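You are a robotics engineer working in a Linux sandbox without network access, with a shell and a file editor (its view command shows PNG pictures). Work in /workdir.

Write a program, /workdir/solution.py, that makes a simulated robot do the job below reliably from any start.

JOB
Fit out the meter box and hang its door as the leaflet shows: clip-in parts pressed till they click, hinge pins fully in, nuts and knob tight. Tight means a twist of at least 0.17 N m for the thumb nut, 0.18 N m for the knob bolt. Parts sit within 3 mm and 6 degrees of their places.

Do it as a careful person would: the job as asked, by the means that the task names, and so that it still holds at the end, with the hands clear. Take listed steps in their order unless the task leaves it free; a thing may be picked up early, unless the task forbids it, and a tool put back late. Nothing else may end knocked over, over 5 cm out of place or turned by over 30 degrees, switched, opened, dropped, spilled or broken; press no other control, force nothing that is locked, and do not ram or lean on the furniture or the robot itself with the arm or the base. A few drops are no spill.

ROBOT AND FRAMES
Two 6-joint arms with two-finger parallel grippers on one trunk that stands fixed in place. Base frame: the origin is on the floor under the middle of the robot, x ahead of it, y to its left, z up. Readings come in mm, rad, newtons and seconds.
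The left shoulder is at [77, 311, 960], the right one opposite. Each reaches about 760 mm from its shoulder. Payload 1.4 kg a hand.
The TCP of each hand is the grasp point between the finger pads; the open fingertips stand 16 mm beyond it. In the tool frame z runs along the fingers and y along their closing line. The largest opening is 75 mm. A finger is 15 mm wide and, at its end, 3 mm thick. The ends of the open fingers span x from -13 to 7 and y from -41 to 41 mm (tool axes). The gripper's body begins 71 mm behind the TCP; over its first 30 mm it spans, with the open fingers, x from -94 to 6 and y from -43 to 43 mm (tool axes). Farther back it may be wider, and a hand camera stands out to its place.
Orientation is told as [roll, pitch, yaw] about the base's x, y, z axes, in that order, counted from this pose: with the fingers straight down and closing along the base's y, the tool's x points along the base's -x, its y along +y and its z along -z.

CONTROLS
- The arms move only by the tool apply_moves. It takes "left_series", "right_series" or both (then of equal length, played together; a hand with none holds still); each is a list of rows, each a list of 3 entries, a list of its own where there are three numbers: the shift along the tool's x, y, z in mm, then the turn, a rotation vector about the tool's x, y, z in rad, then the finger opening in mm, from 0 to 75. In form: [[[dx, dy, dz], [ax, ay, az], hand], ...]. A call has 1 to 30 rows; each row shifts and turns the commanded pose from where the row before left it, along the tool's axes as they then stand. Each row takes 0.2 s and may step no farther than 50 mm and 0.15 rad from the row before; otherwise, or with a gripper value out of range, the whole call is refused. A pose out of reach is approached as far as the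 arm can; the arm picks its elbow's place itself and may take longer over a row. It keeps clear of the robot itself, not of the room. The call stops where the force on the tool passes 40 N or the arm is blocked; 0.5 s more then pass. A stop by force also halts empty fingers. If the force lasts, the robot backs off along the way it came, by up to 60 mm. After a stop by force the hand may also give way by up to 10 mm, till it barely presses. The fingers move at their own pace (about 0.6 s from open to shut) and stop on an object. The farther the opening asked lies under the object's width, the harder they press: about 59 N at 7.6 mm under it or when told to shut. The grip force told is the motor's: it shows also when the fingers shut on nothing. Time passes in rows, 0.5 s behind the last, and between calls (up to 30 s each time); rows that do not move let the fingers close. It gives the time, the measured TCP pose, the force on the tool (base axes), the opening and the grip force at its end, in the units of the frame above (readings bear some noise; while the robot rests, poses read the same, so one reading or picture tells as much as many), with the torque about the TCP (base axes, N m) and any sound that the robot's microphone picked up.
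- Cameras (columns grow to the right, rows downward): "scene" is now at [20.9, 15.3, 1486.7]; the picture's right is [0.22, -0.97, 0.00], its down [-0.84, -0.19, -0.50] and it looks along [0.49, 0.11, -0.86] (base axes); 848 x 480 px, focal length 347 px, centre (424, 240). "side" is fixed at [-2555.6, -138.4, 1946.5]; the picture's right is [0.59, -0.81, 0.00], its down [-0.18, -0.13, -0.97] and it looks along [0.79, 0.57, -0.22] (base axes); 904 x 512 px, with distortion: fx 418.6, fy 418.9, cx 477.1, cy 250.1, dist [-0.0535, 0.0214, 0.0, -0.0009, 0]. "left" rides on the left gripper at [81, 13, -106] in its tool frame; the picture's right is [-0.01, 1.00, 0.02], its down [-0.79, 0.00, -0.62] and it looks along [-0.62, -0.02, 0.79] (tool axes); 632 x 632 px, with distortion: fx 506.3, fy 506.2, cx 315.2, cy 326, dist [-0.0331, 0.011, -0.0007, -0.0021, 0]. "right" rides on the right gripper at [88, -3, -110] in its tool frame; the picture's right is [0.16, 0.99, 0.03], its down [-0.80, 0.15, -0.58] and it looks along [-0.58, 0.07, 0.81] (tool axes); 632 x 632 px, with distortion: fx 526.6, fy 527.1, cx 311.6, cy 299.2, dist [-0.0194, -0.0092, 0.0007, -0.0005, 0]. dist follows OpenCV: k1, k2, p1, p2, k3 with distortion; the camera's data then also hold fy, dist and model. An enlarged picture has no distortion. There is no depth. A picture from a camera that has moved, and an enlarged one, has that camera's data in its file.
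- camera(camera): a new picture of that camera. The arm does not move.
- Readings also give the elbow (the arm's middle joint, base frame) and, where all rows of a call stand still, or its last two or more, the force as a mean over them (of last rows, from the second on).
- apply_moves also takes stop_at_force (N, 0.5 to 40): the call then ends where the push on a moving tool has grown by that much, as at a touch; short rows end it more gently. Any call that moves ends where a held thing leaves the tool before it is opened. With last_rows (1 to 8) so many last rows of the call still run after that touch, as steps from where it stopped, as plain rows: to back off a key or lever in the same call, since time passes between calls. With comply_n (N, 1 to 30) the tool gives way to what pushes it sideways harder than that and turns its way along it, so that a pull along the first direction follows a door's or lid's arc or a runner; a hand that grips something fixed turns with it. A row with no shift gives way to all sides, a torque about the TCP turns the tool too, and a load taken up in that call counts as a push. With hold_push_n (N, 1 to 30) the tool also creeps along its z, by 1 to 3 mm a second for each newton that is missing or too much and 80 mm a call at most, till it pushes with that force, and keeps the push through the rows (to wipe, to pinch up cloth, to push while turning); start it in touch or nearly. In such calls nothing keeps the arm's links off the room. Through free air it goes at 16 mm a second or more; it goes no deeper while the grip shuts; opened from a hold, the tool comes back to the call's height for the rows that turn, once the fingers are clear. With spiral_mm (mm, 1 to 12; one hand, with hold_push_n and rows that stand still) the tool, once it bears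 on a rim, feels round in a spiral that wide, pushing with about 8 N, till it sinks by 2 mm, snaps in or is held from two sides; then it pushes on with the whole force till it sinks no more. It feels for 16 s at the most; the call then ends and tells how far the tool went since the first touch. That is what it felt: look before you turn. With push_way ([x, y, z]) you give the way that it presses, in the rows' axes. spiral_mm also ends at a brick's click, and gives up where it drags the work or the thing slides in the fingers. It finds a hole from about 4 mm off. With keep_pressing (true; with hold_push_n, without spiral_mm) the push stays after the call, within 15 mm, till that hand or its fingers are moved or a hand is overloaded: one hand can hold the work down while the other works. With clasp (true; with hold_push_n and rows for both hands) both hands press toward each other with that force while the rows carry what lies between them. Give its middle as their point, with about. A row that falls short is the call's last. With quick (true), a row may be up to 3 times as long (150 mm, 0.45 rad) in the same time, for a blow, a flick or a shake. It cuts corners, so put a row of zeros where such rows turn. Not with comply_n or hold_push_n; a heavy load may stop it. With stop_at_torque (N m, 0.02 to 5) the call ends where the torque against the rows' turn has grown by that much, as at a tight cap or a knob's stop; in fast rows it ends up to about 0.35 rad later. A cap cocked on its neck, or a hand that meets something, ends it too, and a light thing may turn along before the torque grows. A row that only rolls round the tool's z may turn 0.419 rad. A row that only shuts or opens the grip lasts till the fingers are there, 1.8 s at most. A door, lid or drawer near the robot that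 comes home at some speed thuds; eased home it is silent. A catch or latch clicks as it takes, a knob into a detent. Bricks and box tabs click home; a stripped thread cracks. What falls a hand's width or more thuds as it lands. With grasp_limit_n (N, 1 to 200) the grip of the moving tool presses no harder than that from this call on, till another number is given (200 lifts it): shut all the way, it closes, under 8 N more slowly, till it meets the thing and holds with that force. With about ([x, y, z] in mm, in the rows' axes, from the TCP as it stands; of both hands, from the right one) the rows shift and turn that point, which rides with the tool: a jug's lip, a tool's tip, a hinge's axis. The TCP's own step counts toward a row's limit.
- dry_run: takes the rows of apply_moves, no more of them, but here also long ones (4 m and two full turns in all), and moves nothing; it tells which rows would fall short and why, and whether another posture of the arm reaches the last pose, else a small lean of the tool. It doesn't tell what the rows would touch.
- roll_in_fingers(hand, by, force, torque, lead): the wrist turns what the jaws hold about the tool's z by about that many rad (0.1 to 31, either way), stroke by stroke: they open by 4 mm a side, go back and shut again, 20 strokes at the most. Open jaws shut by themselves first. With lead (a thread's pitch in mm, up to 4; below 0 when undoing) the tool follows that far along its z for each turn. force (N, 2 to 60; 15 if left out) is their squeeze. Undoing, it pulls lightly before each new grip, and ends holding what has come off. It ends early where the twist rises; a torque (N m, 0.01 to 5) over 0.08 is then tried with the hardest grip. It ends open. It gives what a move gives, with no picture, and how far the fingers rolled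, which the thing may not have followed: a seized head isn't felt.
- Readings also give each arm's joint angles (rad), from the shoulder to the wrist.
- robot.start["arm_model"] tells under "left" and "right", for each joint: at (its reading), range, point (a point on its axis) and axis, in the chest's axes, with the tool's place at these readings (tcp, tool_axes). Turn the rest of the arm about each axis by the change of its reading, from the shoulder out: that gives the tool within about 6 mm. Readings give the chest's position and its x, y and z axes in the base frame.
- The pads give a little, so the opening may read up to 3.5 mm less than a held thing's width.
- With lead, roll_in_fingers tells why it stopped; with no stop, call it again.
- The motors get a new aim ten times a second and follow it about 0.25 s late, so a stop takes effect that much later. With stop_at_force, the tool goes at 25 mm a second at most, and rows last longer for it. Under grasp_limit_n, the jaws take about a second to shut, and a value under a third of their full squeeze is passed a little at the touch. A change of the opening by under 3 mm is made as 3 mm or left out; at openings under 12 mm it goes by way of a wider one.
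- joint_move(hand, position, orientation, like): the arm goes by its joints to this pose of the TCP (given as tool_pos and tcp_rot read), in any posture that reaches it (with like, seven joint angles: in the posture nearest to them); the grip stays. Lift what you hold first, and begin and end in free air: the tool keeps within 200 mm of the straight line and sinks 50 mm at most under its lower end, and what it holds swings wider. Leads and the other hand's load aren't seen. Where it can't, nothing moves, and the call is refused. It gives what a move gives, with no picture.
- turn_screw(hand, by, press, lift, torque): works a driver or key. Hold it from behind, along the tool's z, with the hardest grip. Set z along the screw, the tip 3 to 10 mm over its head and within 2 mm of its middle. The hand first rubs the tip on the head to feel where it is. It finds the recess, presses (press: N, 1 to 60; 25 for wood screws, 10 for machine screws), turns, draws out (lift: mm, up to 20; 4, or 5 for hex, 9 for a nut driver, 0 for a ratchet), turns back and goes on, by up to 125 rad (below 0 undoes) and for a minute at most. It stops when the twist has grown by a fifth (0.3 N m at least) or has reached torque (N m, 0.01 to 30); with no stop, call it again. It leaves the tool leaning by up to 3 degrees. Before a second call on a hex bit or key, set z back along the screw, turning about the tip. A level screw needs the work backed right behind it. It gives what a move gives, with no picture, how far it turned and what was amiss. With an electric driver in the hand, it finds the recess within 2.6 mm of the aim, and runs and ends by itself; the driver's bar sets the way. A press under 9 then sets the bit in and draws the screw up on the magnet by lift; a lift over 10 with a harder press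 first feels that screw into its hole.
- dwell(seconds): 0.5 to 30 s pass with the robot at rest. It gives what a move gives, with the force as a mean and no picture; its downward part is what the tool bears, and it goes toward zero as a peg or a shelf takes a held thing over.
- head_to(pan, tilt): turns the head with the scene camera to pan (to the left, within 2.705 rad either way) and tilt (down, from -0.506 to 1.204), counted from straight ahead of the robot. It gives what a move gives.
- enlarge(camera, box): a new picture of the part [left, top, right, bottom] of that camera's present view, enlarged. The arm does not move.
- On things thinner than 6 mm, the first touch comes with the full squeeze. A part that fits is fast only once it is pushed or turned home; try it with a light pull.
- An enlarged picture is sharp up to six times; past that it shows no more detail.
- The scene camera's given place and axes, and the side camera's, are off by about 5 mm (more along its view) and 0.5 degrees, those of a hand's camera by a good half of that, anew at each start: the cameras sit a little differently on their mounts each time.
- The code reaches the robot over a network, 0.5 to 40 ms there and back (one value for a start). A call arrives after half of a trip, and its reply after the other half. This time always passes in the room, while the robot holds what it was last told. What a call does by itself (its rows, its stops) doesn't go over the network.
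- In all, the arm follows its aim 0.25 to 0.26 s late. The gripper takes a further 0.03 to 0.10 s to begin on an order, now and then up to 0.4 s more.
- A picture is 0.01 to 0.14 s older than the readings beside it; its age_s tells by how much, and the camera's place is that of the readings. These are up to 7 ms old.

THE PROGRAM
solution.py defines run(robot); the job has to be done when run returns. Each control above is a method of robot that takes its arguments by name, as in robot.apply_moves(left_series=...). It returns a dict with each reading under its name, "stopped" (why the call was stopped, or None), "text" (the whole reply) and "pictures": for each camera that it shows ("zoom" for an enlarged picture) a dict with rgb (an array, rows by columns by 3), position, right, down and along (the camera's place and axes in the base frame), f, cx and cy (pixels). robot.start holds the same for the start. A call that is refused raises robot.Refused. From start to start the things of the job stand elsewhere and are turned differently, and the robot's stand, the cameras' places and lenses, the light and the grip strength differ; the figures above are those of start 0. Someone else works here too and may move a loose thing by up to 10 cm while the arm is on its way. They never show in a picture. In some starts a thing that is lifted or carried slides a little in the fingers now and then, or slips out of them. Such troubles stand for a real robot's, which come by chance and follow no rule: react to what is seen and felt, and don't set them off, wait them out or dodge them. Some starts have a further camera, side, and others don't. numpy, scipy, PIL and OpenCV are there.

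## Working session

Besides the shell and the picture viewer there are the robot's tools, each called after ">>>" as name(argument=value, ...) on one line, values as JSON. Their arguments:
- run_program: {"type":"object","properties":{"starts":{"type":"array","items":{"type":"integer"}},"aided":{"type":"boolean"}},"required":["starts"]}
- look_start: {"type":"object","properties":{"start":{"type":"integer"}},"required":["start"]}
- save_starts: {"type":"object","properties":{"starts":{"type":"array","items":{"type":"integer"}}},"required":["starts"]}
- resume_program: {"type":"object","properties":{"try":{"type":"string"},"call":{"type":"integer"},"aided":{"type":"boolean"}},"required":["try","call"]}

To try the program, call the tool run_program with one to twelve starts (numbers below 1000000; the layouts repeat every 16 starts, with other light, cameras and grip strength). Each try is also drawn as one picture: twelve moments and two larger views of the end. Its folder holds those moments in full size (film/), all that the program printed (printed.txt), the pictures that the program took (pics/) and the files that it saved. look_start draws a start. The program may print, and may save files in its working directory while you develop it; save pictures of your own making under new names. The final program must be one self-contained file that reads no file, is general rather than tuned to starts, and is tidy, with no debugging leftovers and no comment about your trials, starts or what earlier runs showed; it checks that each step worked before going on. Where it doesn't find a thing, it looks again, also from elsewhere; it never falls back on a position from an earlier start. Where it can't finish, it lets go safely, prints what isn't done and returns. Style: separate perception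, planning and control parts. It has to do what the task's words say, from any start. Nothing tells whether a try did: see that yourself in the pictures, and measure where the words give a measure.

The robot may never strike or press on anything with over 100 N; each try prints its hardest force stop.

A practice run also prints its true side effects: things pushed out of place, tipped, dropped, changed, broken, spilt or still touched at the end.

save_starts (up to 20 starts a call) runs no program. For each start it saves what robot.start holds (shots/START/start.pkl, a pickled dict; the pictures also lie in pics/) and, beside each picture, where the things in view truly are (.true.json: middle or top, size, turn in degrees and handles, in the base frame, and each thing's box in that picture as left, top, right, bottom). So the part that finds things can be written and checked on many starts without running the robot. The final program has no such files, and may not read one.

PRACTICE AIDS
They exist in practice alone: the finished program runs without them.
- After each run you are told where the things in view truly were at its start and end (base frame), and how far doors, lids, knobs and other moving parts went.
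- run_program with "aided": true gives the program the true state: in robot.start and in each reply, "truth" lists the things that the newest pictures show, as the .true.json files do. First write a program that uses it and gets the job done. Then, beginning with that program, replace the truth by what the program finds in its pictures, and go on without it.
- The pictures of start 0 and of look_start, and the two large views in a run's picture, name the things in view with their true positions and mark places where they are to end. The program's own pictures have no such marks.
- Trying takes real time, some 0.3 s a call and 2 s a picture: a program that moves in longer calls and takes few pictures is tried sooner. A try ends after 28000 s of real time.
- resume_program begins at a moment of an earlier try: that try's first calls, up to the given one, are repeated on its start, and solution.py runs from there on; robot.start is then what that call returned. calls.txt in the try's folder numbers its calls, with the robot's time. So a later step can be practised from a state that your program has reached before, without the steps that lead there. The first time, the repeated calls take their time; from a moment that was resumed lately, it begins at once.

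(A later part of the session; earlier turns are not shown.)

```bash
cd /workdir && cat src/j_job.py
```

```text
# ======================================================================================
# Control, part 3: fitting the parts, in the leaflet's order.
# ======================================================================================

Step = collections.namedtuple("Step", "kind fastening seat rim inside turn", defaults=[np.eye(3)])
PANEL = np.array([0, 27.5, RAIL_TOP])
STEPS = (  # A part that is off centre is stopped at `rim` over its seat; one that has entered is lower than `inside`.
    *(Step(CABLE_GROMMET, "clip", (*at, -3.2), 5.5, 3.8) for at in CABLE_HOLES),
    Step(EARTH_GROMMET, "clip", (*EARTH_HOLE, -3.2), 5.5, 3.8),
    Step(FUSE_BOARD, "rest", PANEL, 14.2, 11.0),
    *(Step(NUT, "thread", (*at, RAIL_TOP + 4.1), 11.0, 8.2) for at in STUDS),
    *(Step(CARRIER, "clip", PANEL + (*at, BASE_FLOOR), 8.3, 6.8) for at in FUSE_BASES),
    Step(LINK, "clip", PANEL + (*LINK_FRAME, 4.1), 5.0, 3.3),
    Step(SWITCH, "clip", PANEL + (*SWITCH_FRAME, 4.1), 5.0, 3.3),
    Step(METER, "clip", PANEL + (*METER_FRAME, 4.1), 5.0, 3.3),
    Step(COVER, "clip", PANEL + (*METER_FRAME, 4.1) + (0, -31.45, 7.9), 10.3, 7.0),
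    Step(DOOR, "rest", (0, 0, 49.0), 11.0, 8.0),
    *(Step(PIN, "slide", (side * (HINGE_END - 43.5), HINGE_Y, HINGE_Z), 43.5, 35.0, rot(side * Y * math.pi / 2))
      for side in (-1, 1)),
    Step(KNOB, "thread", (*KNOB_HOLE, 48.5), 13.0, 8.0),
    Step(WINDOW, "clip", (*CUT_OUT, 58.5), 4.0, 2.8))
KNOB_TO_RACK = Step(KNOB, "rest", KNOB_IN_RACK[:3, 3], 14.0, 9.0, KNOB_IN_RACK[:3, :3])
PITCH, SNUG, TIGHT, VERY_TIGHT = 1.0, 0.14, 0.24, 0.34


class Fitter(Handler):
    def persist(self, action, *arguments):
        """Carries out an action; after trouble, frees the hands, looks the bench over and tries again."""
        trouble = self.latest_pick = None
        for _ in range(12):
            try:
                if trouble:
                    self.recover()
                return action(*arguments)
            except Exception as error:
                trouble = error
        raise Trouble(str(trouble))

    def recover(self):
        if self.latest_pick:
            (part, grasp), self.latest_pick = self.latest_pick, None
            part.failed_grasps.append(grasp)
        for arm in self.arms.values():
            self.get_clear(arm)
        self.look_round()

    def look_round(self):
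        self.park()
        self.world.track_jig(6.0)
        self.world.survey()
        self.search()

    def draw_near(self):
        """Makes the parts safe on the board and draws it to where the arms reach well into the box."""
        world, tended = self.world, []
        while part := next((part for part in self.strays() if tended.count(part) < 2), None):
            tended.append(part)
            with contextlib.suppress(Trouble):
                self.persist(self.secure, part)
            if not self.strays():
                self.persist(self.look_round)
        with contextlib.suppress(Trouble):
            self.persist(self.slide_jig, np.clip(world.home.pose[0, 3] - WORKING_DISTANCE, 0, LONGEST_PULL), 25)
        self.persist(self.look_round)

    def secure(self, part):
        if part not in self.strays():
            return
        if part.kind is KNOB:
            self.bed_down(*self.fetch(part, KNOB_TO_RACK), KNOB_TO_RACK)
        else:
            self.put_on_board(part)

    def carry_out(self, step):
        part = next((part for part in self.world.parts if part.fitted is step), None) or self.fit(step)
        if step.fastening == "thread":
            self.tighten(part, step)

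    def clear_up(self):
        """Frees the hands and slides the board back to where it stood."""
        self.persist(self.recover)
        self.persist(self.slide_jig, 8, 12)

    def fetch(self, part, step):
        box = self.world.box
        seat = pose(np.multiply(step.seat, box.scale), step.turn)
        return self.bring(part, [seat], (step.rim * box.scale + 18) * box.pose[:3, :3] @ step.turn[:, 2])

    def fit(self, step):
        """Brings a part to its seat and presses it in, or sets it on its thread. Gives the part."""
        parts = [part for part in self.world.parts if part.kind is step.kind and part.body and not part.fitted]
        if not parts:
            raise Trouble(f"no {step.kind.name} is to be seen")
        seat = self.world.box.place(pose(step.seat, step.turn))
        part = min(parts, key=lambda part: gap(part.body.pose, seat)[0])
        try:
            arm, place = self.fetch(part, step)
        except Stuck:
            if step.fastening != "thread" or gap(part.body.pose, seat)[0] > step.rim:
                raise
            part.fitted, part.body = step, part.body.at(lifted(seat, step.inside / 2))
            return part
        try:
            {"clip": self.clip_in, "thread": self.start_thread}.get(step.fastening, self.bed_down)(arm, place, step)
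        except Trouble:
            if step.fastening == "clip" and arm.clicked:
                part.fitted, part.body = step, Body(part.kind.shape, place, self.world.box.scale)
            elif step.fastening == "slide" and arm.part:
                arm.glide(lifted(place @ inverse(arm.load.pose), step.rim + 8, place[:3, 2]))
            raise
        part.fitted = step
        return part

    def misfit(self, arm, place):
        """Looks how far the load still stands out of its seat, at its worst corner, and its shift across it."""
        self.check(arm, place)
        held, seated = arm.held, arm.load.at(place)
        height = float(((held.corners - seated.corners) @ place[:3, 2]).max())
        return height, (held.middle - seated.middle) @ place[:3, :3] * [1, 1, 0]

    def offers(self, arm, place, step):
        """Offers the load to its seat with a light push, again and again. Yields whether it is in, and how far aside."""
        axis, rim = place[:3, 2], step.rim * self.world.box.scale
        mouth = lifted(place, rim, axis)
        if self.space().blindness(arm.hand, lifted([mouth @ inverse(arm.load.pose)], 10), mouth[:3, 3] + 10 * Z)[0] > 0.5:
            self.hover(arm, lifted(mouth, 18, axis), 27)
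        self.hover(arm, mouth, 18, axis)
        sight, tries = unit(apply(inverse(mouth) @ arm.tool, arm.chain.camera)), []
        for attempt in range(14):
            aim = next_aim(tries, sight)
            arm.glide(mouth @ pose(aim + 7 * Z) @ inverse(arm.load.pose))
            self.check(arm, place)
            tool = mouth @ pose(aim) @ inverse(arm.load.pose)
            path, push = arm.line(tool, speed=12), -(3 + 0.3 * attempt) * axis
            arm.follow(path + arm.line(lifted(tool, -min(rim / 2, 6), axis), push, place[:3, 3], start=path[-1]))
            height, aside = self.misfit(arm, place)
            tries.append((aim, aside))
            yield height < step.inside * self.world.box.scale and norm(aside) < 5.5, norm(aside)
        raise Trouble(f"the {step.kind.name} does not enter its seat")

    def press(self, arm, tool, axis, point, forces):
        """Presses harder and harder, till something is heard to snap in, and eases off to a light push."""
        for force in forces:
            if not arm.clicked:
                arm.glide(tool, -force * axis, point)
        arm.glide(tool, -6 * axis, point)

    def clip_in(self, arm, place, step):
        """Presses the load till it clicks: first as it is held, then with the fingertips on its top."""
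        part, axis, opening = arm.part, place[:3, 2], arm.width - 10 if arm.width > 27 else 0
        for attempt, (entered, aside) in enumerate(self.offers(arm, place, step)):
            tool = place @ inverse(arm.load.pose)
            if entered or aside < 1.0 + 0.3 * attempt or arm.clicked:
                self.press(arm, tool, axis, place[:3, 3], (10, 16, 22))
                height, aside = (0, 0) if arm.clicked else self.misfit(arm, place)
                if height < step.inside and norm(aside) < 3:
                    break
        self.release(arm, place)
        if not arm.clicked:
            tool, point = pressing_pose(part.body, tool, opening)
            arm.set_fingers(opening)
            arm.home_in(lifted(tool, 4, axis), 2.0, axis)
            arm.glide(lifted(tool, 1, axis), -3 * axis, point)
            self.press(arm, tool, axis, point, (12, 18, 24, 28, 32, 35))
            arm.glide(lifted(tool, 14, axis))
        if not arm.clicked:
            raise Trouble(f"the {part.kind.name} does not click")

    def start_thread(self, arm, place, step):
        if any(entered for entered, _ in self.offers(arm, place, step)):
            self.release(arm, lifted(place, (arm.held.pose - place)[2, 3]))

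    def bed_down(self, arm, place, step):
        """Pushes a part that only rests or slides in its seat all the way in, lets go of it and looks at it."""
        part, axis = arm.part, place[:3, 2]
        for entered, _ in self.offers(arm, place, step):
            for force in (6, 9, 12) if entered else ():
                arm.glide(place @ inverse(arm.load.pose), -(arm.weight + force) * axis, place[:3, 3], speed=20)
                height, aside = self.misfit(arm, place)
                if norm(aside) > 5.5:
                    break
                if height < (2.5 if part.kind.large else force / 6):
                    arm.glide(place @ inverse(arm.load.pose), -arm.weight * Z - axis, place[:3, 3])
                    self.release(arm, place)
                    return self.inspect(arm, part, place, 2.0)

    def inspect(self, arm, part, place, tolerance):
        """Looks whether a part is in its seat and stands out by no more than a tolerance."""
        view, axis = self.world.hand_view(arm), place[:3, 2]
        if self.world.sight(arm, view, place[:3, 3]) and self.world.sight_depth(view, part, axis) is False:
            part.fitted = None
            raise Trouble(f"the {part.kind.name} is not seen in its seat")
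        if (part.body.pose - place)[:3, 3] @ axis > tolerance:
            raise Trouble(f"the {part.kind.name} stands out of its seat")

    def tighten(self, part, step):
        """Screws a nut or bolt down, stroke by stroke, till it is tight."""
        world, place = self.world, self.world.box.place(pose(step.seat))
        axis, plan = place[:3, 3], turning_stroke(part.kind, world.box.scale, place, self.space(part))
        if not plan:
            raise Trouble(f"no hand can turn the {part.kind.name}")
        arm, stroke, width = self.call_up(plan[0]), plan[1], plan[2]
        arm.opening, twists = width + STROKE_PLAY, [0.0]
        self.travel(arm, lifted(stroke[0], part.body.pose[2, 3] - axis[2] + 22))
        part.fitted = None
        self.inspect(arm, part, place, step.inside)
        part.fitted, height, index = step, part.body.pose[2, 3] - axis[2], 0
        while twists[-1] < VERY_TIGHT and sum(twist > TIGHT for twist in twists[-6:]) < 3:
            tools = lifted(stroke, max(height, 0))
            if height < -4 * PITCH:
                part.fitted = None
                raise Trouble(f"the {part.kind.name} does not come tight")
            if index == len(stroke) - 1:
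                arm.set_fingers(width + STROKE_PLAY)
                arm.follow(arm.arc(tools[-1], axis, index * STROKE_STEP))
                arm.get_in_step()
                index = 0
                world.sight(arm, world.hand_view(arm), axis)
            elif twists[-1] > TIGHT:
                arm.set_fingers(width + STROKE_PLAY)
            if arm.opening:
                arm.home_in(tools[index], 1.8)
                arm.set_fingers(0)
                if not -4.5 < arm.width - width < 3:
                    raise Trouble(f"the fingers missed the {part.kind.name}")
            steps = min(2 if max(twists[-3:]) > SNUG else 6 if height < 1.5 * PITCH else 12, len(stroke) - 1 - index)
            arm.follow(arm.arc(tools[index], axis, -steps * STROKE_STEP, -1.5 * Z))
            index, height = index + steps, height - PITCH * steps * STROKE_STEP / (2 * math.pi)
            part.body = part.body.at(lifted(place, max(height, 0)))
            twists.append(arm.twist)
        arm.set_fingers(width + STROKE_PLAY)
        arm.glide(lifted(tools[index], 15))
        arm.rise(12)
        self.inspect(arm, part, place, 2.0)
        part.body = part.body.at(place)


def run(robot):
    fitter, left_to_do = Fitter(robot), list(STEPS)
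    try:
        fitter.get_bearings()
        fitter.persist(fitter.search)
        fitter.draw_near()
        while left_to_do:
            fitter.persist(fitter.carry_out, left_to_do[0])
            del left_to_do[0]
        print("All parts are fitted.")
    except Exception as trouble:
        print(f"Stopped because {trouble}. Not done: {', '.join(step.kind.name for step in left_to_do)}.")
    try:
        if fitter.world.home:
            fitter.clear_up()
    except Trouble as trouble:
        print(f"The board is not back in its place: {trouble}.")
```

```bash
cd /workdir && cat src/i_handling.py
```

```text
# ======================================================================================
# Control, part 2: picking parts up, carrying them and setting them down.
# ======================================================================================

class Handler:
    """Moves parts about with one hand at a time, while the other one is parked."""

    def __init__(self, robot):
        self.robot, self.world = robot, World(robot)
        self.calibration = self.world.calibration
        self.arms = {hand: Arm(robot, hand, self.calibration) for hand in HANDS}
        self.latest_pick, self.random = None, np.random.default_rng(0)

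    def get_bearings(self):
        """Finds the box, learns from views of it how each arm's readings err, and finds the parts."""
        world = self.world
        for hand, arm in self.arms.items():
            arm.command = PARKED[hand]
            arm.get_in_step()
        world.find_box()
        for hand, arm in self.arms.items():
            arm.opening, seen = 30.0, 0
            tools = viewing_poses(self.calibration.mount(hand), world.box, world.box.world((0, 0, 20)), 335)
            for joints in unlike_postures(arm.chain, tools, 14):
                if seen < 7:
                    arm.fly([arm.joints, joints])
                    view = world.hand_view(arm)
                    if seen < 3:
                        world.sight_fingers(arm, view)
                    if world.sight(arm, view, world.box.middle, 0.38):
                        world.note_grey(view, hand)
                        seen += 1
            arm.fly([arm.joints, arm.chain.solve(PARKED[hand])[0]])
            if seen < 4:
                raise Trouble(f"the {hand} camera does not show the box")
        world.take_stock()

    def space(self, *without):
        return Space(self.world.relief(*without), self.world.home, {hand: arm.chain for hand, arm in self.arms.items()})

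    def travel(self, arm, tool):
        """Goes through the air to a pose, clear of what stands on the bench."""
        arm.get_in_step(only_if_lost=bool(arm.part))
        goal = arm.chain.reach_for(tool)
        corners = self.space().route(arm.hand, arm.target, goal, max(arm.opening, arm.width), arm.load)
        if not corners:
            raise Trouble("there is no free way")
        arm.fly(corners)

    def park(self, *arms):
        for arm in arms or self.arms.values():
            if gap(arm.tool, PARKED[arm.hand])[0] > 60:
                self.travel(arm, PARKED[arm.hand])

    def call_up(self, hand):
        """Parks the other arm, and uses the free view that this gives to see whether the box has moved."""
        other = self.arms[HANDS[hand == "left"]]
        if gap(other.tool, PARKED[other.hand])[0] > 60:
            self.park()
            self.world.track_jig()
        return self.arms[hand]

    def pick(self, part, grasp, away):
        """Looks at a part from close by, takes it and shifts it away. Gives the arm, or None if the grasp won't do."""
        world, arm, self.latest_pick = self.world, self.call_up(grasp.hand), (part, grasp)
        tool = part.body.pose @ grasp.tool
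        arm.opening, up = self.space(part).roomy_opening(arm.hand, tool, grasp.width)[0], way_out(tool)
        rise = max(part.body.corners[:, 2].max() + 12 - apply(tool, (0, 0, FINGERTIP))[2], 22)
        self.travel(arm, lifted(tool, rise, up))
        if not self.look_at(arm, part):
            return None
        tool = part.body.pose @ grasp.tool
        opening, room = self.space(part).roomy_opening(arm.hand, tool, grasp.width)
        if room < -1:
            part.failed_grasps.append(grasp)
            return None
        if abs(opening - arm.opening) > 2.5:
            arm.set_fingers(opening)
        if gap(arm.tool, lifted(tool, rise, up))[0] > 2.5:
            arm.glide(lifted(tool, rise - 4, up))
        self.straddle(arm, part, grasp)
        arm.set_fingers(0)
        if not -4.5 < arm.width - grasp.width < 3:
            raise Trouble(f"the fingers shut to {arm.width} mm on the {grasp.width:.1f} mm of the {part.kind.name}")
        arm.take(part, centred(inverse(arm.tool) @ part.body.pose, inverse(grasp.tool)))
        tool = arm.tool
        arm.glide(shifted(tool, away))
        if (arm.tool - tool)[:3, 3] @ unit(away) < 0.3 * norm(away):
            arm.glide(tool)
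            self.release(arm, tool @ arm.load.pose)
            raise Stuck(f"the {part.kind.name} does not come away")
        if not world.sight_load(arm, world.hand_view(arm), 2.0):
            raise Trouble(f"the {part.kind.name} sits badly in the fingers")
        return arm

    def straddle(self, arm, part, grasp):
        """Brings the open fingers round a part, and looks whether they are."""
        for tolerance in (2.3, 2.8, 3.5):
            tool = part.body.pose @ grasp.tool
            arm.home_in(tool, 1.6, way_out(tool))
            view = self.world.hand_view(arm)
            self.world.sight(arm, view, part.body.middle)
            self.world.sight_part(arm, view, part)
            if gap(arm.tool, part.body.pose @ grasp.tool)[0] < tolerance:
                return
        raise Trouble(f"the fingers don't get round the {part.kind.name}")

    def hover(self, arm, place, height, axis=Z):
        """Carries the load to over a place, and looks how hand and load stand."""
        self.travel(arm, lifted(place @ inverse(arm.load.pose), height, axis))
        self.check(arm, place, 1.0)

    def check(self, arm, place, doubt=0.3):
        view = self.world.hand_view(arm)
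        self.world.sight(arm, view, place[:3, 3])
        if not self.world.sight_load(arm, view, doubt):
            raise Trouble(f"the {arm.part.kind.name} has slipped in the fingers")

    def release(self, arm, place):
        """Lets go of the load at a place and draws back."""
        tool, held = arm.tool, arm.load.at(place)
        arm.set_fingers(self.space().roomy_opening(arm.hand, tool, arm.width + 2)[0])
        arm.drop().body = held
        arm.glide(lifted(tool, 15, way_out(tool)))
        arm.rise(max(held.corners[:, 2].max() + 14 - apply(arm.tool, (0, 0, FINGERTIP))[2], 8))

    def lower(self, arm, place):
        tool = place @ inverse(arm.load.pose)
        path = arm.line(tool, speed=20)
        arm.follow(path + arm.line(tool, -(arm.weight + 0.8) * Z, place[:3, 3], start=path[-1]))
        self.release(arm, shifted(place, (arm.held.pose - place)[:3, 3] * [1, 1, 0]))

    def put(self, arm, place):
        part = arm.part
        self.hover(arm, place, HOVER)
        self.lower(arm, place)
        self.look_at(arm, part)

    def look_at(self, arm, part):
        """Corrects the places of a lying part and of its neighbours. Tells whether it lay where it was expected."""
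        world, view = self.world, self.world.hand_view(arm)
        world.sight(arm, view, part.body.middle)
        as_expected = world.sight_part(arm, view, part)
        if not as_expected:
            part.lose()
            world.find_missing(world.finder(view, arm.hand))
        if not part.body:
            raise Trouble(f"the {part.kind.name} is no longer where it was")
        for other in world.parts:
            if other is not part and other.body and not other.fitted and other.body.distance(part.body.middle) < 45:
                world.sight_part(arm, view, other)
        return as_expected

    def search(self):
        """Looks with the hands for the parts that the head doesn't make out: where they may be, then all over."""
        world = self.world
        for part in world.parts:
            bodies = [body for body in (part.hunch and part.hunch.body, part.trace) if body]
            for spots in ([body.middle for body in bodies], world.box.world(HIDING_PLACES)):
                for hand, spot in itertools.product(HANDS, spots):
                    if not part.body:
                        with contextlib.suppress(Trouble):
                            self.peer(hand, part, spot)

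    def peer(self, hand, part, spot):
        """Looks at a spot from two sides, unless the part turns up sooner."""
        world, space = self.world, self.space()
        spot = np.append(spot[:2], max(space.relief.height(spot, -6), space.relief.bench) + 8)
        far = any(other.kind.large and not other.body for other in world.parts)
        tools = viewing_poses(self.calibration.mount(hand), world.box, spot, 340 if far else 230)
        for joints in unlike_postures(space.chains[hand], tools[space.blindness(hand, tools, spot) < 0.1], 2):
            if not part.body:
                arm = self.call_up(hand)
                arm.opening = 60.0
                self.travel(arm, arm.chain.forward(joints))
                view = world.hand_view(arm)
                world.sight(arm, view, spot)
                world.find_missing(world.finder(view, hand))

    def stops(self, part, near, stands=None):
        """The places where a part may be set down."""
        box, relief = self.world.box, self.space(part).relief
        if part.kind.large:
            return wide_resting_places(part.kind, box, self.world.home, relief)
        return resting_places(part.kind, box, relief, near, stands)

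    def get_clear(self, arm):
        """After trouble: eases off, sets down what the hand still holds and parks it."""
        arm.get_in_step(only_if_lost=True)
        if gap(arm.tool, PARKED[arm.hand])[0] < 60 and not arm.part:
            return
        if arm.torques.any():
            arm.fly([arm.target, arm.joints])
        if arm.part and (arm.width < 0.5 * arm.grip or arm.part.fitted):
            arm.drop()
        if not arm.part and arm.width > 3:
            arm.set_fingers(max(arm.opening, arm.width + 8))
        arm.rise(35)
        if arm.part:
            self.set_aside(arm)
        self.park(arm)

    def set_aside(self, arm):
        """Sets the load down within easy reach, not at the same place each time; if need be, tilted as it is held."""
        for stands in (None, [arm.held.pose[:3, :3]]):
            places = np.reshape(self.stops(arm.part, arm.held.middle, stands), (-1, 1, 4, 4))
            places = (places @ arm.part.kind.alike).reshape(-1, 4, 4)
            tools = places @ inverse(arm.load.pose)
            costs = self.space().pose_costs(arm.hand, arm.joints, tools, arm.width + 8)
            if costs.min() < 2500:
                break
        best = np.argmin(costs + self.random.uniform(0, 300, len(costs)))
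        self.travel(arm, lifted(tools[best], HOVER))
        self.lower(arm, places[best])

    def bring(self, part, goals, approach=HOVER * Z):
        """Takes a part in a grasp that suits one of some places, setting it down on the way if need be.

        The places are in the box's frame. Gives the arm and the place that it suits, in the room.
        """
        for _ in range(7):
            box = self.world.box
            planner = Planner(part.kind, box.scale, self.space(part), part.failed_grasps)
            transfer = planner.first_transfer(part.body.pose, box.pose @ goals, self.stops(part, part.body.middle), approach)
            if not transfer:
                break
            way = (transfer.place - part.body.pose)[:3, 3]
            seated = transfer.final and norm(way) < norm(approach) and norm(cross(way, unit(approach))) < 4
            arm = self.pick(part, transfer.grasp, approach if seated else HOVER * Z)
            place = self.world.box.pose @ inverse(box.pose) @ transfer.place
            if arm and transfer.final:
                return arm, place
            if arm:
                self.put(arm, place)
        raise Trouble(f"no grasp takes the {part.kind.name} to its place")

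    def strays(self):
        """The small parts that would not ride safely on the board: off it, on its very edge, or apt to roll or topple."""
        box = self.world.box

        def astray(part):
            (x, y, _), height = box.local(part.body.middle), box.local(part.body.corners)[:, 2].min() - BOARD_TOP
            unsteady = part.kind is KNOB or part.kind.round and abs(part.body.pose[2, 2]) < 0.9
            return height < -4 or y < BOARD_Y[0] + 5 or abs(x) > BOARD_X[1] - 5 or unsteady and height < 10

        return [part for part in self.world.parts if part.body and not (part.kind.large or part.fitted) and astray(part)]

    def put_on_board(self, part):
        places = resting_places(part.kind, self.world.box, self.space(part).relief, part.body.middle)
        upright = [place for place in places if place[2, 2] > 0.9]
        self.put(*self.bring(part, inverse(self.world.box.pose) @ (upright or places)))

    def slide_jig(self, offset, tolerance):
        """Slides the box on its board, with both hands on its front wall, to some way before its first place."""
        home, spots = self.world.home, np.array([(x, -101, 0) for x in WALL_GRIPS])
        for leeway in (0, 0, 3, 8, 18):
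            shifts = home.world(spots) - offset * home.pose[:3, 1] - self.world.box.world(spots)
            aside, ahead, _ = shifts.mean(0) @ home.pose[:3, :3]
            if abs(ahead) < tolerance + leeway:
                return
            way = home.pose[:3, :3] @ unit([np.clip(aside / abs(ahead), -0.2, 0.2), np.sign(ahead), 0])
            self.shove(way, shifts @ way, ahead < 0)
        raise Trouble("the board does not slide")

    def shove(self, way, lengths, pulling):
        """Pushes or pulls the places of the front wall that the hands take, each by its length, or till one slips."""
        box, contact, arms, firsts, lasts = self.world.box, WALL_CONTACT[pulling], list(self.arms.values()), [], []
        self.park()
        for arm, x, length in zip(arms, WALL_GRIPS, lengths):
            firsts.append(wall_pose(arm.chain, box, x, pulling))
            lasts.append(wall_pose(arm.chain, box.at(shifted(box.pose, length * way)), x, pulling))
            arm.opening, before = 0.0, shifted(firsts[-1], -7 * way)
            self.travel(arm, before @ pose(-45 * Z) if pulling else lifted(before, 35))
            self.world.sight(arm, self.world.hand_view(arm), before[:3, 3])
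            arm.glide(before)
        gone, forces, downs, risen = 0.0, np.full(2, 3.0), np.zeros(2), np.zeros(2)
        overrun = min(20, lengths.mean() / 2) if pulling else 4
        try:
            while gone < lengths.mean() - overrun and forces.max() < 26 and risen.max() < 22:
                share = min((gone + 8) / lengths.mean(), 1)
                tools = [blend(first, last, share) for first, last in zip(firsts, lasts)]
                drive({arm: arm.line(tool, force * way - down * Z, apply(tool, contact), speed=15)
                       for arm, tool, force, down in zip(arms, tools, forces, downs)})
                moved = np.array([apply(arm.tool, contact) - apply(first, contact) for arm, first in zip(arms, firsts)])
                reached, risen = moved @ way - 0.1 * forces, moved[:, 2]
                gone, forces = max(reached.mean(), 0), np.maximum(forces + np.clip(0.2 * (share * lengths - reached), -1.5, 1.5), 2)
                downs = np.clip(downs + 0.15 * risen, 0, 8)
        finally:
            drive({arm: arm.line(shifted(arm.tool, -10 * way)) for arm in arms})
            self.world.move_jig(pose(gone * way))
            for arm in arms:
                arm.fly([arm.target, arm.chain.reach_for(lifted(arm.tool @ pose(-12 * Z), 42))])
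            self.park()
            self.world.track_jig(20.0)


def centred(found, planned):
    """Where a part comes to sit in the tool's frame, once the closing fingers have squared and centred it."""
    middle = apply(found @ inverse(planned), PAD_MIDDLE)
    square = turned(found, rotvec(swing(found[:3, :3] @ planned[1, :3], Y)), middle)
    return shifted(square, -middle[1] * Y)
```

```bash
cd /workdir && cat src/f_world.py src/h_control.py
```

```text
# ======================================================================================
# Perception, part 4: the state of the bench.
# ======================================================================================

HEAD_PAN, HEAD_TILT, TILE = 0.08, 0.92, np.array([159, 90])
SURE = 0.2
KIT = ((DOOR, 1), (FUSE_BOARD, 1), (METER, 1), (WINDOW, 1), (KNOB, 1), (SWITCH, 1), (COVER, 1), (CARRIER, 3), (LINK, 1),
       (CABLE_GROMMET, 2), (EARTH_GROMMET, 1), (NUT, 2), (PIN, 2))


class Trouble(Exception):
    """Something was not found, or an action did not come out as it should."""


class Stuck(Trouble):
    """A part could not be lifted."""


class Part:
    """One part of the kit: where it is (None while that is not known) and the step that has fitted it, if any.

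    While it is missing, `trace` is where it was last known to be and `hunch` the best doubtful guess at it.
    """

    def __init__(self, kind, body=None):
        self.kind, self.body, self.fitted, self.failed_grasps = kind, body, None, []
        self.trace = self.hunch = None

    def lose(self):
        self.body, self.trace, self.hunch = None, self.body, None


def jig_of(box):
    """The box, and the board and the pins' rack that it is joined to."""
    return [box, Body(BOARD, box.pose, box.scale), Body(RACK_SHAPE, box.pose, box.scale)]


def fit_jig(view, box, across, along, lean, turn):
    """Fits the jig to a view, given the doubts across and along the line of sight and about the level and upright axes."""
    doubt = spread([across, across, along], 0, frame(Y, box.middle - view.eye)) + spread(0, [lean, lean, turn])
    return align([view], jig_of(box), doubt, limit=1200)


def guess_box(view):
    """Where the box most likely stands in a view of the whole bench."""
    places = itertools.product(range(450, 771, 80), range(-240, 321, 80), range(-105, -74, 5))
    hits = [slide(view, Body(BOX, pose((x, y, 765), rot(Z * yaw * DEG)), 0.96), 14) for x, y, yaw in places]
    boxes = [box.at(shifted(box.pose, farther * unit(box.middle - view.eye)))
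             for _, box in sorted(hits, key=lambda hit: -hit[0])[:6] for farther in (-50, -25, 0, 25, 50)]
    fit, box = max(((fit_jig(view, box, 5, 14, 0.01, 0.04), box) for box in boxes), key=lambda pair: pair[0].score)
    return box.at(fit.motion @ box.pose)


class World:
    """Keeps track of the box on its board and of the parts, by the head's and the hands' cameras."""

    def __init__(self, robot):
        self.robot, self.parts, self.home, self.greys = robot, [], None, {}
        start = robot.start
        self.calibration = Calibration({
            hand: inverse(pose_from_reading(start[hand + "_tool_pos"], start[hand + "_tcp_rot"]))
            @ camera_pose(start["pictures"][hand]) for hand in HANDS})

    @property
    def box(self):
        return self.calibration.box

    @property
    def jig(self):
        return jig_of(self.box)

    def bodies(self, *without):
        return self.jig + [part.body for part in self.parts if part.body and part not in without]

    def relief(self, *without):
        return bench_relief(self.home, self.bodies(*without))

    def whole_view(self):
        return View(self.robot.camera(camera="scene")["pictures"]["scene"])

    def scene_view(self, points):
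        """A sharp view from the head of the region round some points."""
        pixels = self.overview.project(points)
        low, high = np.clip([pixels.min(0) - 6, pixels.max(0) + 6], 0, self.overview.size)
        counts = np.maximum(np.ceil((high - low) / (TILE - 1)), 1).astype(int)
        first = np.clip((low + high - counts * (TILE - 1)) / 2, 0, None).astype(int)
        corners = [np.minimum(first + index * (TILE - 1), self.overview.size - TILE) for index in np.ndindex(*counts)]
        tiles = [self.robot.enlarge(camera="scene", box=[*c.tolist(), *(c + TILE).tolist()]) for c in corners]
        return View(stitch([tile["pictures"]["zoom"] for tile in tiles]), self.calibration.mount("scene"))

    def hand_view(self, arm):
        reply = self.robot.camera(camera=arm.hand)
        picture = reply["pictures"][arm.hand]
        arm.listen(reply)
        arm.note_pose(camera_pose(picture) @ inverse(self.calibration.mounts[arm.hand]))
        view = View(picture, arm.tool @ self.calibration.mount(arm.hand))
        view.blockers = [Body(gripper_shape(round(arm.width)), arm.tool)] + ([arm.held] if arm.part else [])
        return view

    def find_box(self):
        """Turns the head to the bench and finds the box."""
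        for pan, tilt in ((0, 0), (0.12, -0.05), (-0.12, 0.05)):
            self.robot.head_to(pan=HEAD_PAN + pan, tilt=HEAD_TILT + tilt)
            view = self.overview = self.whole_view()
            self.calibration.mounts["scene"] = view.pose
            box = self.calibration.box = guess_box(view)
            sharp = self.scene_view(self.jig[1].corners)
            box = box.at(fit_jig(sharp.reduced(2), box, 1.5, 5, 0.008, 0.004).motion @ box.pose)
            fit = fit_jig(sharp, box, 2, 2, 0.004, 0.004)
            if fit.score > 0.3:
                twist = pose_twist(fit.motion @ box.pose @ inverse(self.box.pose), fit.pivot)
                fit = Fit(twist, fit.pivot, fit.score, fit.information, fit.samples)
                return self.calibration.learn(self._among_jig("scene"), sharp, fit, spread(0.3, 0.001))
        raise Trouble("the box was not found")

    def _among_jig(self, camera, arm=None):
        """A function that gives a camera's pose among the jig's bodies as they now stand, by the filter's state."""
        then = self.box

        def place():
            now, eye = self.box, (arm.tool if arm else np.eye(4)) @ self.calibration.mount(camera)
            return then.place(pose(now.local(eye[:3, 3]), now.pose[:3, :3].T @ eye[:3, :3]))

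        return place

    def sight_fingers(self, arm, view):
        """Learns from the empty fingers' outline how the camera sits on the hand."""
        view = copy.copy(view)
        view.pose, view.blockers = self.calibration.mount(arm.hand), []
        return self.calibration.observe(lambda: self.calibration.mount(arm.hand), view,
                                        [Body(gripper_shape(round(arm.width, 1)), np.eye(4))], np.zeros(3),
                                        spread(0.3, 0.01), 0.35)

    def sight(self, arm, view, pivot, least=0.3):
        """Learns from the things in a hand's view where the hand is. Tells whether they were recognised."""
        self.calibration.wander(arm.hand, 30)
        camera = self._among_jig(arm.hand, arm)
        view.move_to(camera())
        firm, loose = self._firm_and_loose()
        return self.calibration.observe(camera, view, firm, pivot, spread(0.15, 0.001), least, loose).score >= least

    def sight_part(self, arm, view, part):
        """Corrects a lying part's place, and the hand's height over it, from a view. Tells whether it was there."""
        body, near = part.body, [other for other in self.bodies(part) if other.distance(part.body.middle) < 200]
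        turn = min(3.0 / body.radius, 0.1)
        doubt, least = spread([2.2, 2.2, 0.5], [0.25 * turn, 0.25 * turn, 0.8 * turn]), part.kind.least_score
        eye = view.pose
        fit = self.calibration.observe(self._among_jig(arm.hand, arm), view, [body], body.middle, doubt, least, near)
        if fit.score >= least:
            twist = pose_twist(view.pose @ inverse(eye) @ fit.motion, body.middle)
            twist = np.linalg.solve(fit.information + np.linalg.inv(doubt @ doubt.T), fit.information @ twist)
            part.body = body.at(twist_pose(twist, body.middle) @ body.pose)
        return fit.score >= least

    def sight_depth(self, view, part, axis=Z):
        """Corrects how deep a part sits in its seat. Tells whether it is seen there, or None if the seat is hidden."""
        doubt = spread([0.8, 0.8, 2.5], [0.005, 0.005, 0.22 if part.kind.round else 0.005], frame(X + Y, axis))
        fit = align([view], [part.body], doubt, None, self.bodies(part))
        if fit.samples < 25:
            return None
        if fit.score > part.kind.least_score:
            part.body = part.body.at(shifted(part.body.pose, axis * (fit.twist[:3] @ axis)))
        return fit.score > part.kind.least_score

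    def sight_load(self, arm, view, doubt):
        """Corrects how a part sits in the fingers: by about the doubt, or farther if it has plainly slid.

        Tells whether the view, as far as it shows the part, agrees.
        """
        tool, held, least = arm.tool, arm.held, arm.part.kind.least_score
        view = copy.copy(view)
        view.blockers = view.blockers[:1]

        def fit_within(shift):
            across = spread([shift, min(shift, 0.6), 0.15 * shift ** 2], 0, frame(tool[:3, 1], held.middle - view.eye))
            pivoting = min(shift / min(held.radius, 22), 0.12)
            turn = spread(0, np.minimum(pivoting * np.array([0.5, 1, 0.5]), [0.012, 1, 0.012]), tool)
            return align([view], [held], across + turn, apply(tool, PAD_MIDDLE), self.bodies(), 200)

        near, far = fit_within(doubt), fit_within(4.0)
        fit = near if near.score > max(least, far.score - (0.2 if doubt < 1 else 0.12)) else far
        if fit.score > least and near.samples > 40:
            place = inverse(tool) @ fit.motion @ held.pose
            aside = apply(place, arm.pinched)[1]
            arm.load = held.at(shifted(place, (np.clip(aside, -1, 1) - aside) * Y))
        return fit.score > least or near.samples <= 40

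    def take_stock(self):
        """Fixes the box's place as known and finds all the parts."""
        self.calibration.settle("box", "scene")
        box = self.home = self.box
        self.overview.pose = self.calibration.mount("scene")
        self.parts = [Part(kind) for kind, count in KIT for _ in range(count)]
        for part, place in zip((part for part in self.parts if part.kind in (KNOB, PIN)), (KNOB_IN_RACK, *PINS_IN_RACK)):
            part.body = Body(part.kind.shape, box.place(place), box.scale)
        self.survey()

    def move_jig(self, motion):
        """Notes that the board has slid, with all that is on it."""
        self.calibration.box = self.box.at(motion @ self.box.pose)
        for part in self.parts:
            part.body = part.body and part.body.at(motion @ part.body.pose)

    def track_jig(self, doubt=3.0):
        """Finds from the head how far the board has slid."""
        def found(share):
            firm, loose = self._firm_and_loose()
            level = spread([share, min(share, 15), 0], [0, 0, min(share, 20) / 250])
            fit = (align_widely(view, firm, level, self.box.middle, loose) if share > 5
                   else align([view], firm, level, self.box.middle, loose, limit=1200))
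            if fit.score > 0.3:
                self.move_jig(twist_pose(fit.twist * [1, 1, 0, 0, 0, 1], fit.pivot))
            return fit.score > 0.3

        for doubt in (doubt, 50.0):
            view = self.scene_view(self.jig[1].corners if doubt > 5 else self.box.corners)
            if found(doubt) and (doubt <= 5 or found(2.0)):
                return
        raise Trouble("the box is not seen where it should be")

    def _firm_and_loose(self):
        return (self.jig + [part.body for part in self.parts if part.body and part.fitted],
                [part.body for part in self.parts if part.body and not part.fitted])

    def finder(self, view, camera):
        return Finder(view, self.box, self.home, self.greys[camera])

    def note_grey(self, view, camera):
        """Notes, from a view of the empty box, how steel looks to a camera."""
        pixels = view.project(self.box.world(np.random.default_rng(0).uniform(BOX.low, BOX.high, (400, 3))))
        seen = view.shows(pixels)
        for body in view.blockers:
            seen &= ~body.hides(view.at_height(pixels, self.box.pose[2, 3]), view.eye)
        if camera not in self.greys and seen.sum() > 100:
            self.greys[camera] = np.median(view.rgb[tuple(pixels[seen, ::-1].astype(int).T)], axis=0)

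    def survey(self):
        """Looks over the whole bench for the parts whose place is not known, or that have left it."""
        area = rectangle(2 * BENCH_HALF, (BENCH_FRONT - 10, BOARD_Y[1] + 70), BOARD_TOP)
        view = self.scene_view(np.vstack([self.box.world(area), self.home.world(area)]))
        self.note_grey(view, "scene")
        finder, earlier = self.finder(view, "scene"), collections.defaultdict(list)
        for part in self.parts:
            if part.body and not part.fitted:
                guess = finder.recheck(part.kind, part.body, self.bodies(part))
                part.body = guess.body
                if guess.score < part.kind.least_score + SURE:
                    part.lose()
                    earlier[part.kind].append(guess)
        for margin in (SURE, -0.03):
            self.find_missing(finder, margin, earlier)

    def find_missing(self, finder, margin=0.1, earlier=None):
        """Takes the guesses for missing parts whose score lies by a margin over the least one."""
        for kind in dict.fromkeys(part.kind for part in self.parts if not part.body):
            missing = [part for part in self.parts if part.kind is kind and not part.body]
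            ground = self.relief(*(part for part in self.parts if not (part.fitted or part.kind.large)))
            traces = [part.trace for part in missing if part.trace]
            guesses = finder.find(kind, len(missing), self.bodies(), ground, earlier[kind] if earlier else (), traces)
            for part, guess in zip(missing, guesses):
                if guess.score > kind.least_score + margin:
                    part.body = guess.body
                elif guess.score > (part.hunch.score if part.hunch else 0.1):
                    part.hunch = guess


# ======================================================================================
# Control, part 1: moving the soft arms.  Each joint acts as a spring with friction, so the
# commanded pose is set ahead of the wanted one by what friction, load and push will take.
# ======================================================================================

Waypoint = collections.namedtuple("Waypoint", "joints torques")


def eased(count):
    """Shares of a way, one for each row, that start and end gently."""
    t = np.arange(1, count + 1) / count
    return t - 0.85 * np.sin(2 * math.pi * t) / (2 * math.pi)


def hitch(reply):
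    """Why a call was stopped or fell short, if it did."""
    return reply["stopped"] or next((line for line in reply["text"].splitlines() if "out of reach" in line), None)


class Arm:
    def __init__(self, robot, hand, calibration):
        self.robot, self.hand, self.calibration = robot, hand, calibration
        self.command, self.calls, self.clicked = None, 0, False
        self.note(robot.start)
        self.opening = min(self.width, 75.0)
        self.target, self.torques = self.joints, np.zeros(6)
        self.part, self.load, self.pinched, self.weight, self.grip = None, None, None, 0.0, 0.0

    def note(self, reply):
        """Takes this arm's readings from a reply; after a stop the commanded pose is no longer known."""
        read = pose_from_reading(reply[self.hand + "_tool_pos"], reply[self.hand + "_tcp_rot"])
        self.calls += 1
        if self.command is None or hitch(reply):
            self.command, self.calls = read, math.inf
        self.note_pose(read)
        self.width, self.twist = reply[self.hand + "_gripper_width"], reply[self.hand + "_wrist_torque"][2]
        self.angles = list(reply[self.hand + "_joint angles"])
        self.listen(reply)

    def listen(self, reply):
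        """A clip-in part snaps as it goes home, and pops if it comes out again."""
        for sound in re.findall(r"\b(?:snap|pop)\b", " ".join(re.findall("heard.*", reply["text"]))):
            self.clicked = sound == "snap"

    def note_pose(self, read):
        reading, aim = AS_READ[self.hand].solve([read, self.command])[0]
        self.posture = Posture(reading, aim - reading)

    @property
    def chain(self):
        return self.calibration.chain(self.hand)

    @property
    def joints(self):
        return self.posture.reading + self.calibration.error(self.hand, self.posture)

    @property
    def tool(self):
        return self.chain.forward(self.joints)

    @property
    def held(self):
        return self.load.at(self.tool @ self.load.pose)

    def take(self, part, place):
        """Notes that a part now rides in the fingers, at a pose in the tool's frame."""
        self.weight, self.grip, self.clicked = part.kind.weight * part.body.scale ** 3, self.width, False
        self.part, self.load, part.body = part, part.body.at(place), None
        self.pinched = apply(inverse(place), PAD_MIDDLE)

    def drop(self):
        self.part.trace, self.part.hunch = self.held, None
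        part, self.part, self.load, self.weight = self.part, None, None, 0.0
        self.target, self.torques = self.joints, np.zeros(6)
        return part

    def get_in_step(self, only_if_lost=False):
        """Sets the commanded pose anew, in free air, if it is lost or its reckoning may have drifted."""
        if self.calls == math.inf or self.calls > 12 and not only_if_lost:
            with contextlib.suppress(self.robot.Refused):
                reply = self.robot.joint_move(hand=self.hand, position=self.command[:3, 3].tolist(),
                                              orientation=angles_of(self.command), like=self.angles)
                self.calls = 0
                self.note(reply)
            self.target, self.torques = self.joints, np.zeros(6)

    def burden(self, joints):
        """The torques that it takes to bear the load."""
        return self.chain.torques(joints, self.weight * Z, self.load.middle) if self.part else 0.0

    def rows(self, waypoints):
        """The rows of apply_moves that lead through the waypoints."""
        rows, chain, reached = [], AS_READ[self.hand], self.joints
        heading = np.clip(self.posture.lead / friction(reached), -1, 1)
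        error, last = reached - self.posture.reading, chain.solve(self.command)[0]
        for joints, torques in waypoints:
            moving = np.abs(joints - reached) > 0.05 * DEG
            heading, reached = np.where(moving, np.sign(joints - reached), heading), np.where(moving, joints, reached)
            lead = heading * friction(joints) + (torques + self.burden(joints)) / STIFFNESS
            error = self.calibration.error(self.hand, Posture(joints - error, lead))
            aim = np.clip(joints - error + lead, JOINT_LOW + 0.02, JOINT_HIGH - 0.02)
            aim[2] = max(aim[2], FOREARM_BEND + LEAST_BEND)
            distance, angle = gap(self.command, chain.forward(aim))
            count = 1 + int(max(distance / 46, angle / 0.138))
            for step in range(1, count + 1):
                change = inverse(self.command) @ chain.forward(last + (aim - last) * step / count)
                shift, turn = change[:3, 3].round(1), rotvec(change).round(3)
                rows.append([shift.tolist(), turn.tolist(), self.opening])
                self.command = self.command @ pose(shift, rot(turn))
            last, self.target, self.torques = aim, joints, torques
        return rows

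    def waypoint(self, tool, force=(0, 0, 0), at=None):
        """The tool at a pose, exerting a force at a point (else at the TCP)."""
        joints, margin = self.chain.solve(tool)
        if margin < 0:
            raise Trouble("a pose is out of reach")
        return Waypoint(joints, self.chain.torques(joints, force, 0 * Z if at is None else apply(inverse(tool), at)))

    def line(self, goal, *push, speed=40.0, start=None):
        """Waypoints straight to a tool pose, building up a push on the way (see `waypoint`)."""
        start, end = start or Waypoint(self.target, self.torques), self.waypoint(goal, *push)
        first = self.chain.forward(start.joints)
        distance, angle = gap(first, goal)
        strain = np.abs((end.torques - start.torques) / STIFFNESS).max()
        shares = eased(min(2 + int(max(distance, 150 * angle, 200 * strain) / (0.2 * speed)), 26))
        joints = self.chain.solve([blend(first, goal, share) for share in shares])[0]
        return [Waypoint(q, start.torques + share * (end.torques - start.torques)) for q, share in zip(joints, shares)]

    def arc(self, tool, about, angle, force=(0, 0, 0)):
        """Waypoints that turn the tool about an upright axis, exerting a force there."""
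        shares = eased(2 + int(abs(angle) / 0.2))
        return [self.waypoint(turned(tool, share * angle * Z, about), force, about) for share in shares]

    def follow(self, path):
        drive({self: path + path[-1:]})

    def glide(self, goal, *push, **options):
        self.follow(self.line(goal, *push, **options))

    def home_in(self, goal, tolerance, back=Z):
        """Goes to a pose. Each landing scatters, so one that is off is made anew from a little way back."""
        aim = goal
        self.glide(aim, speed=25)
        for attempt in range(5):
            miss = (self.tool - goal)[:3, 3]
            if norm(miss) > tolerance * (1 + 0.15 * attempt):
                aim = shifted(aim, -miss.clip(-4, 4) / (attempt + 1.7))
                path = self.line(shifted(aim, 9 * back))
                self.follow(path + self.line(aim, speed=15, start=path[-1]))

    def fly(self, corners):
        """Goes through joint postures at a steady pace."""
        lengths = np.cumsum([0] + [sweep(b - a) + 1e-6 for a, b in zip(corners, corners[1:])])
        marks = np.union1d(lengths[1:], lengths[-1] * eased(3 + int(lengths[-1] / (25 if self.weight > 1 else 36))))
        path = np.column_stack([np.interp(marks, lengths, column) for column in np.transpose(corners)])
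        self.calibration.wander(self.hand, lengths[-1])
        drive({self: [Waypoint(joints, np.zeros(6)) for joints in path]})

    def rise(self, height):
        self.fly([self.target, self.chain.reach_for(lifted(self.tool, height))])

    def set_fingers(self, opening):
        self.opening = float(np.clip(opening, 0, 75))
        reply = self.robot.apply_moves(**{self.hand + "_series": self.rest(2)})
        self.note(reply)
        self.get_in_step(only_if_lost=True)
        if reply["stopped"]:
            raise Trouble(reply["stopped"])

    def rest(self, count):
        return [[[0, 0, 0], [0, 0, 0], self.opening]] * count


def drive(paths):
    """Takes one arm, or both together, through waypoints."""
    series, robot = {arm: arm.rows(path) for arm, path in paths.items()}, next(iter(paths)).robot
    count = max(len(rows) for rows in series.values())
    series = {arm.hand + "_series": rows + arm.rest(count - len(rows)) for arm, rows in series.items()}
    for first in range(0, count, 30):
        reply = robot.apply_moves(**{name: rows[first:first + 30] for name, rows in series.items()})
        for arm in paths:
            arm.note(reply)
            if hitch(reply):
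                arm.target, arm.torques = arm.joints, np.zeros(6)
        if hitch(reply):
            raise Trouble(hitch(reply))
```

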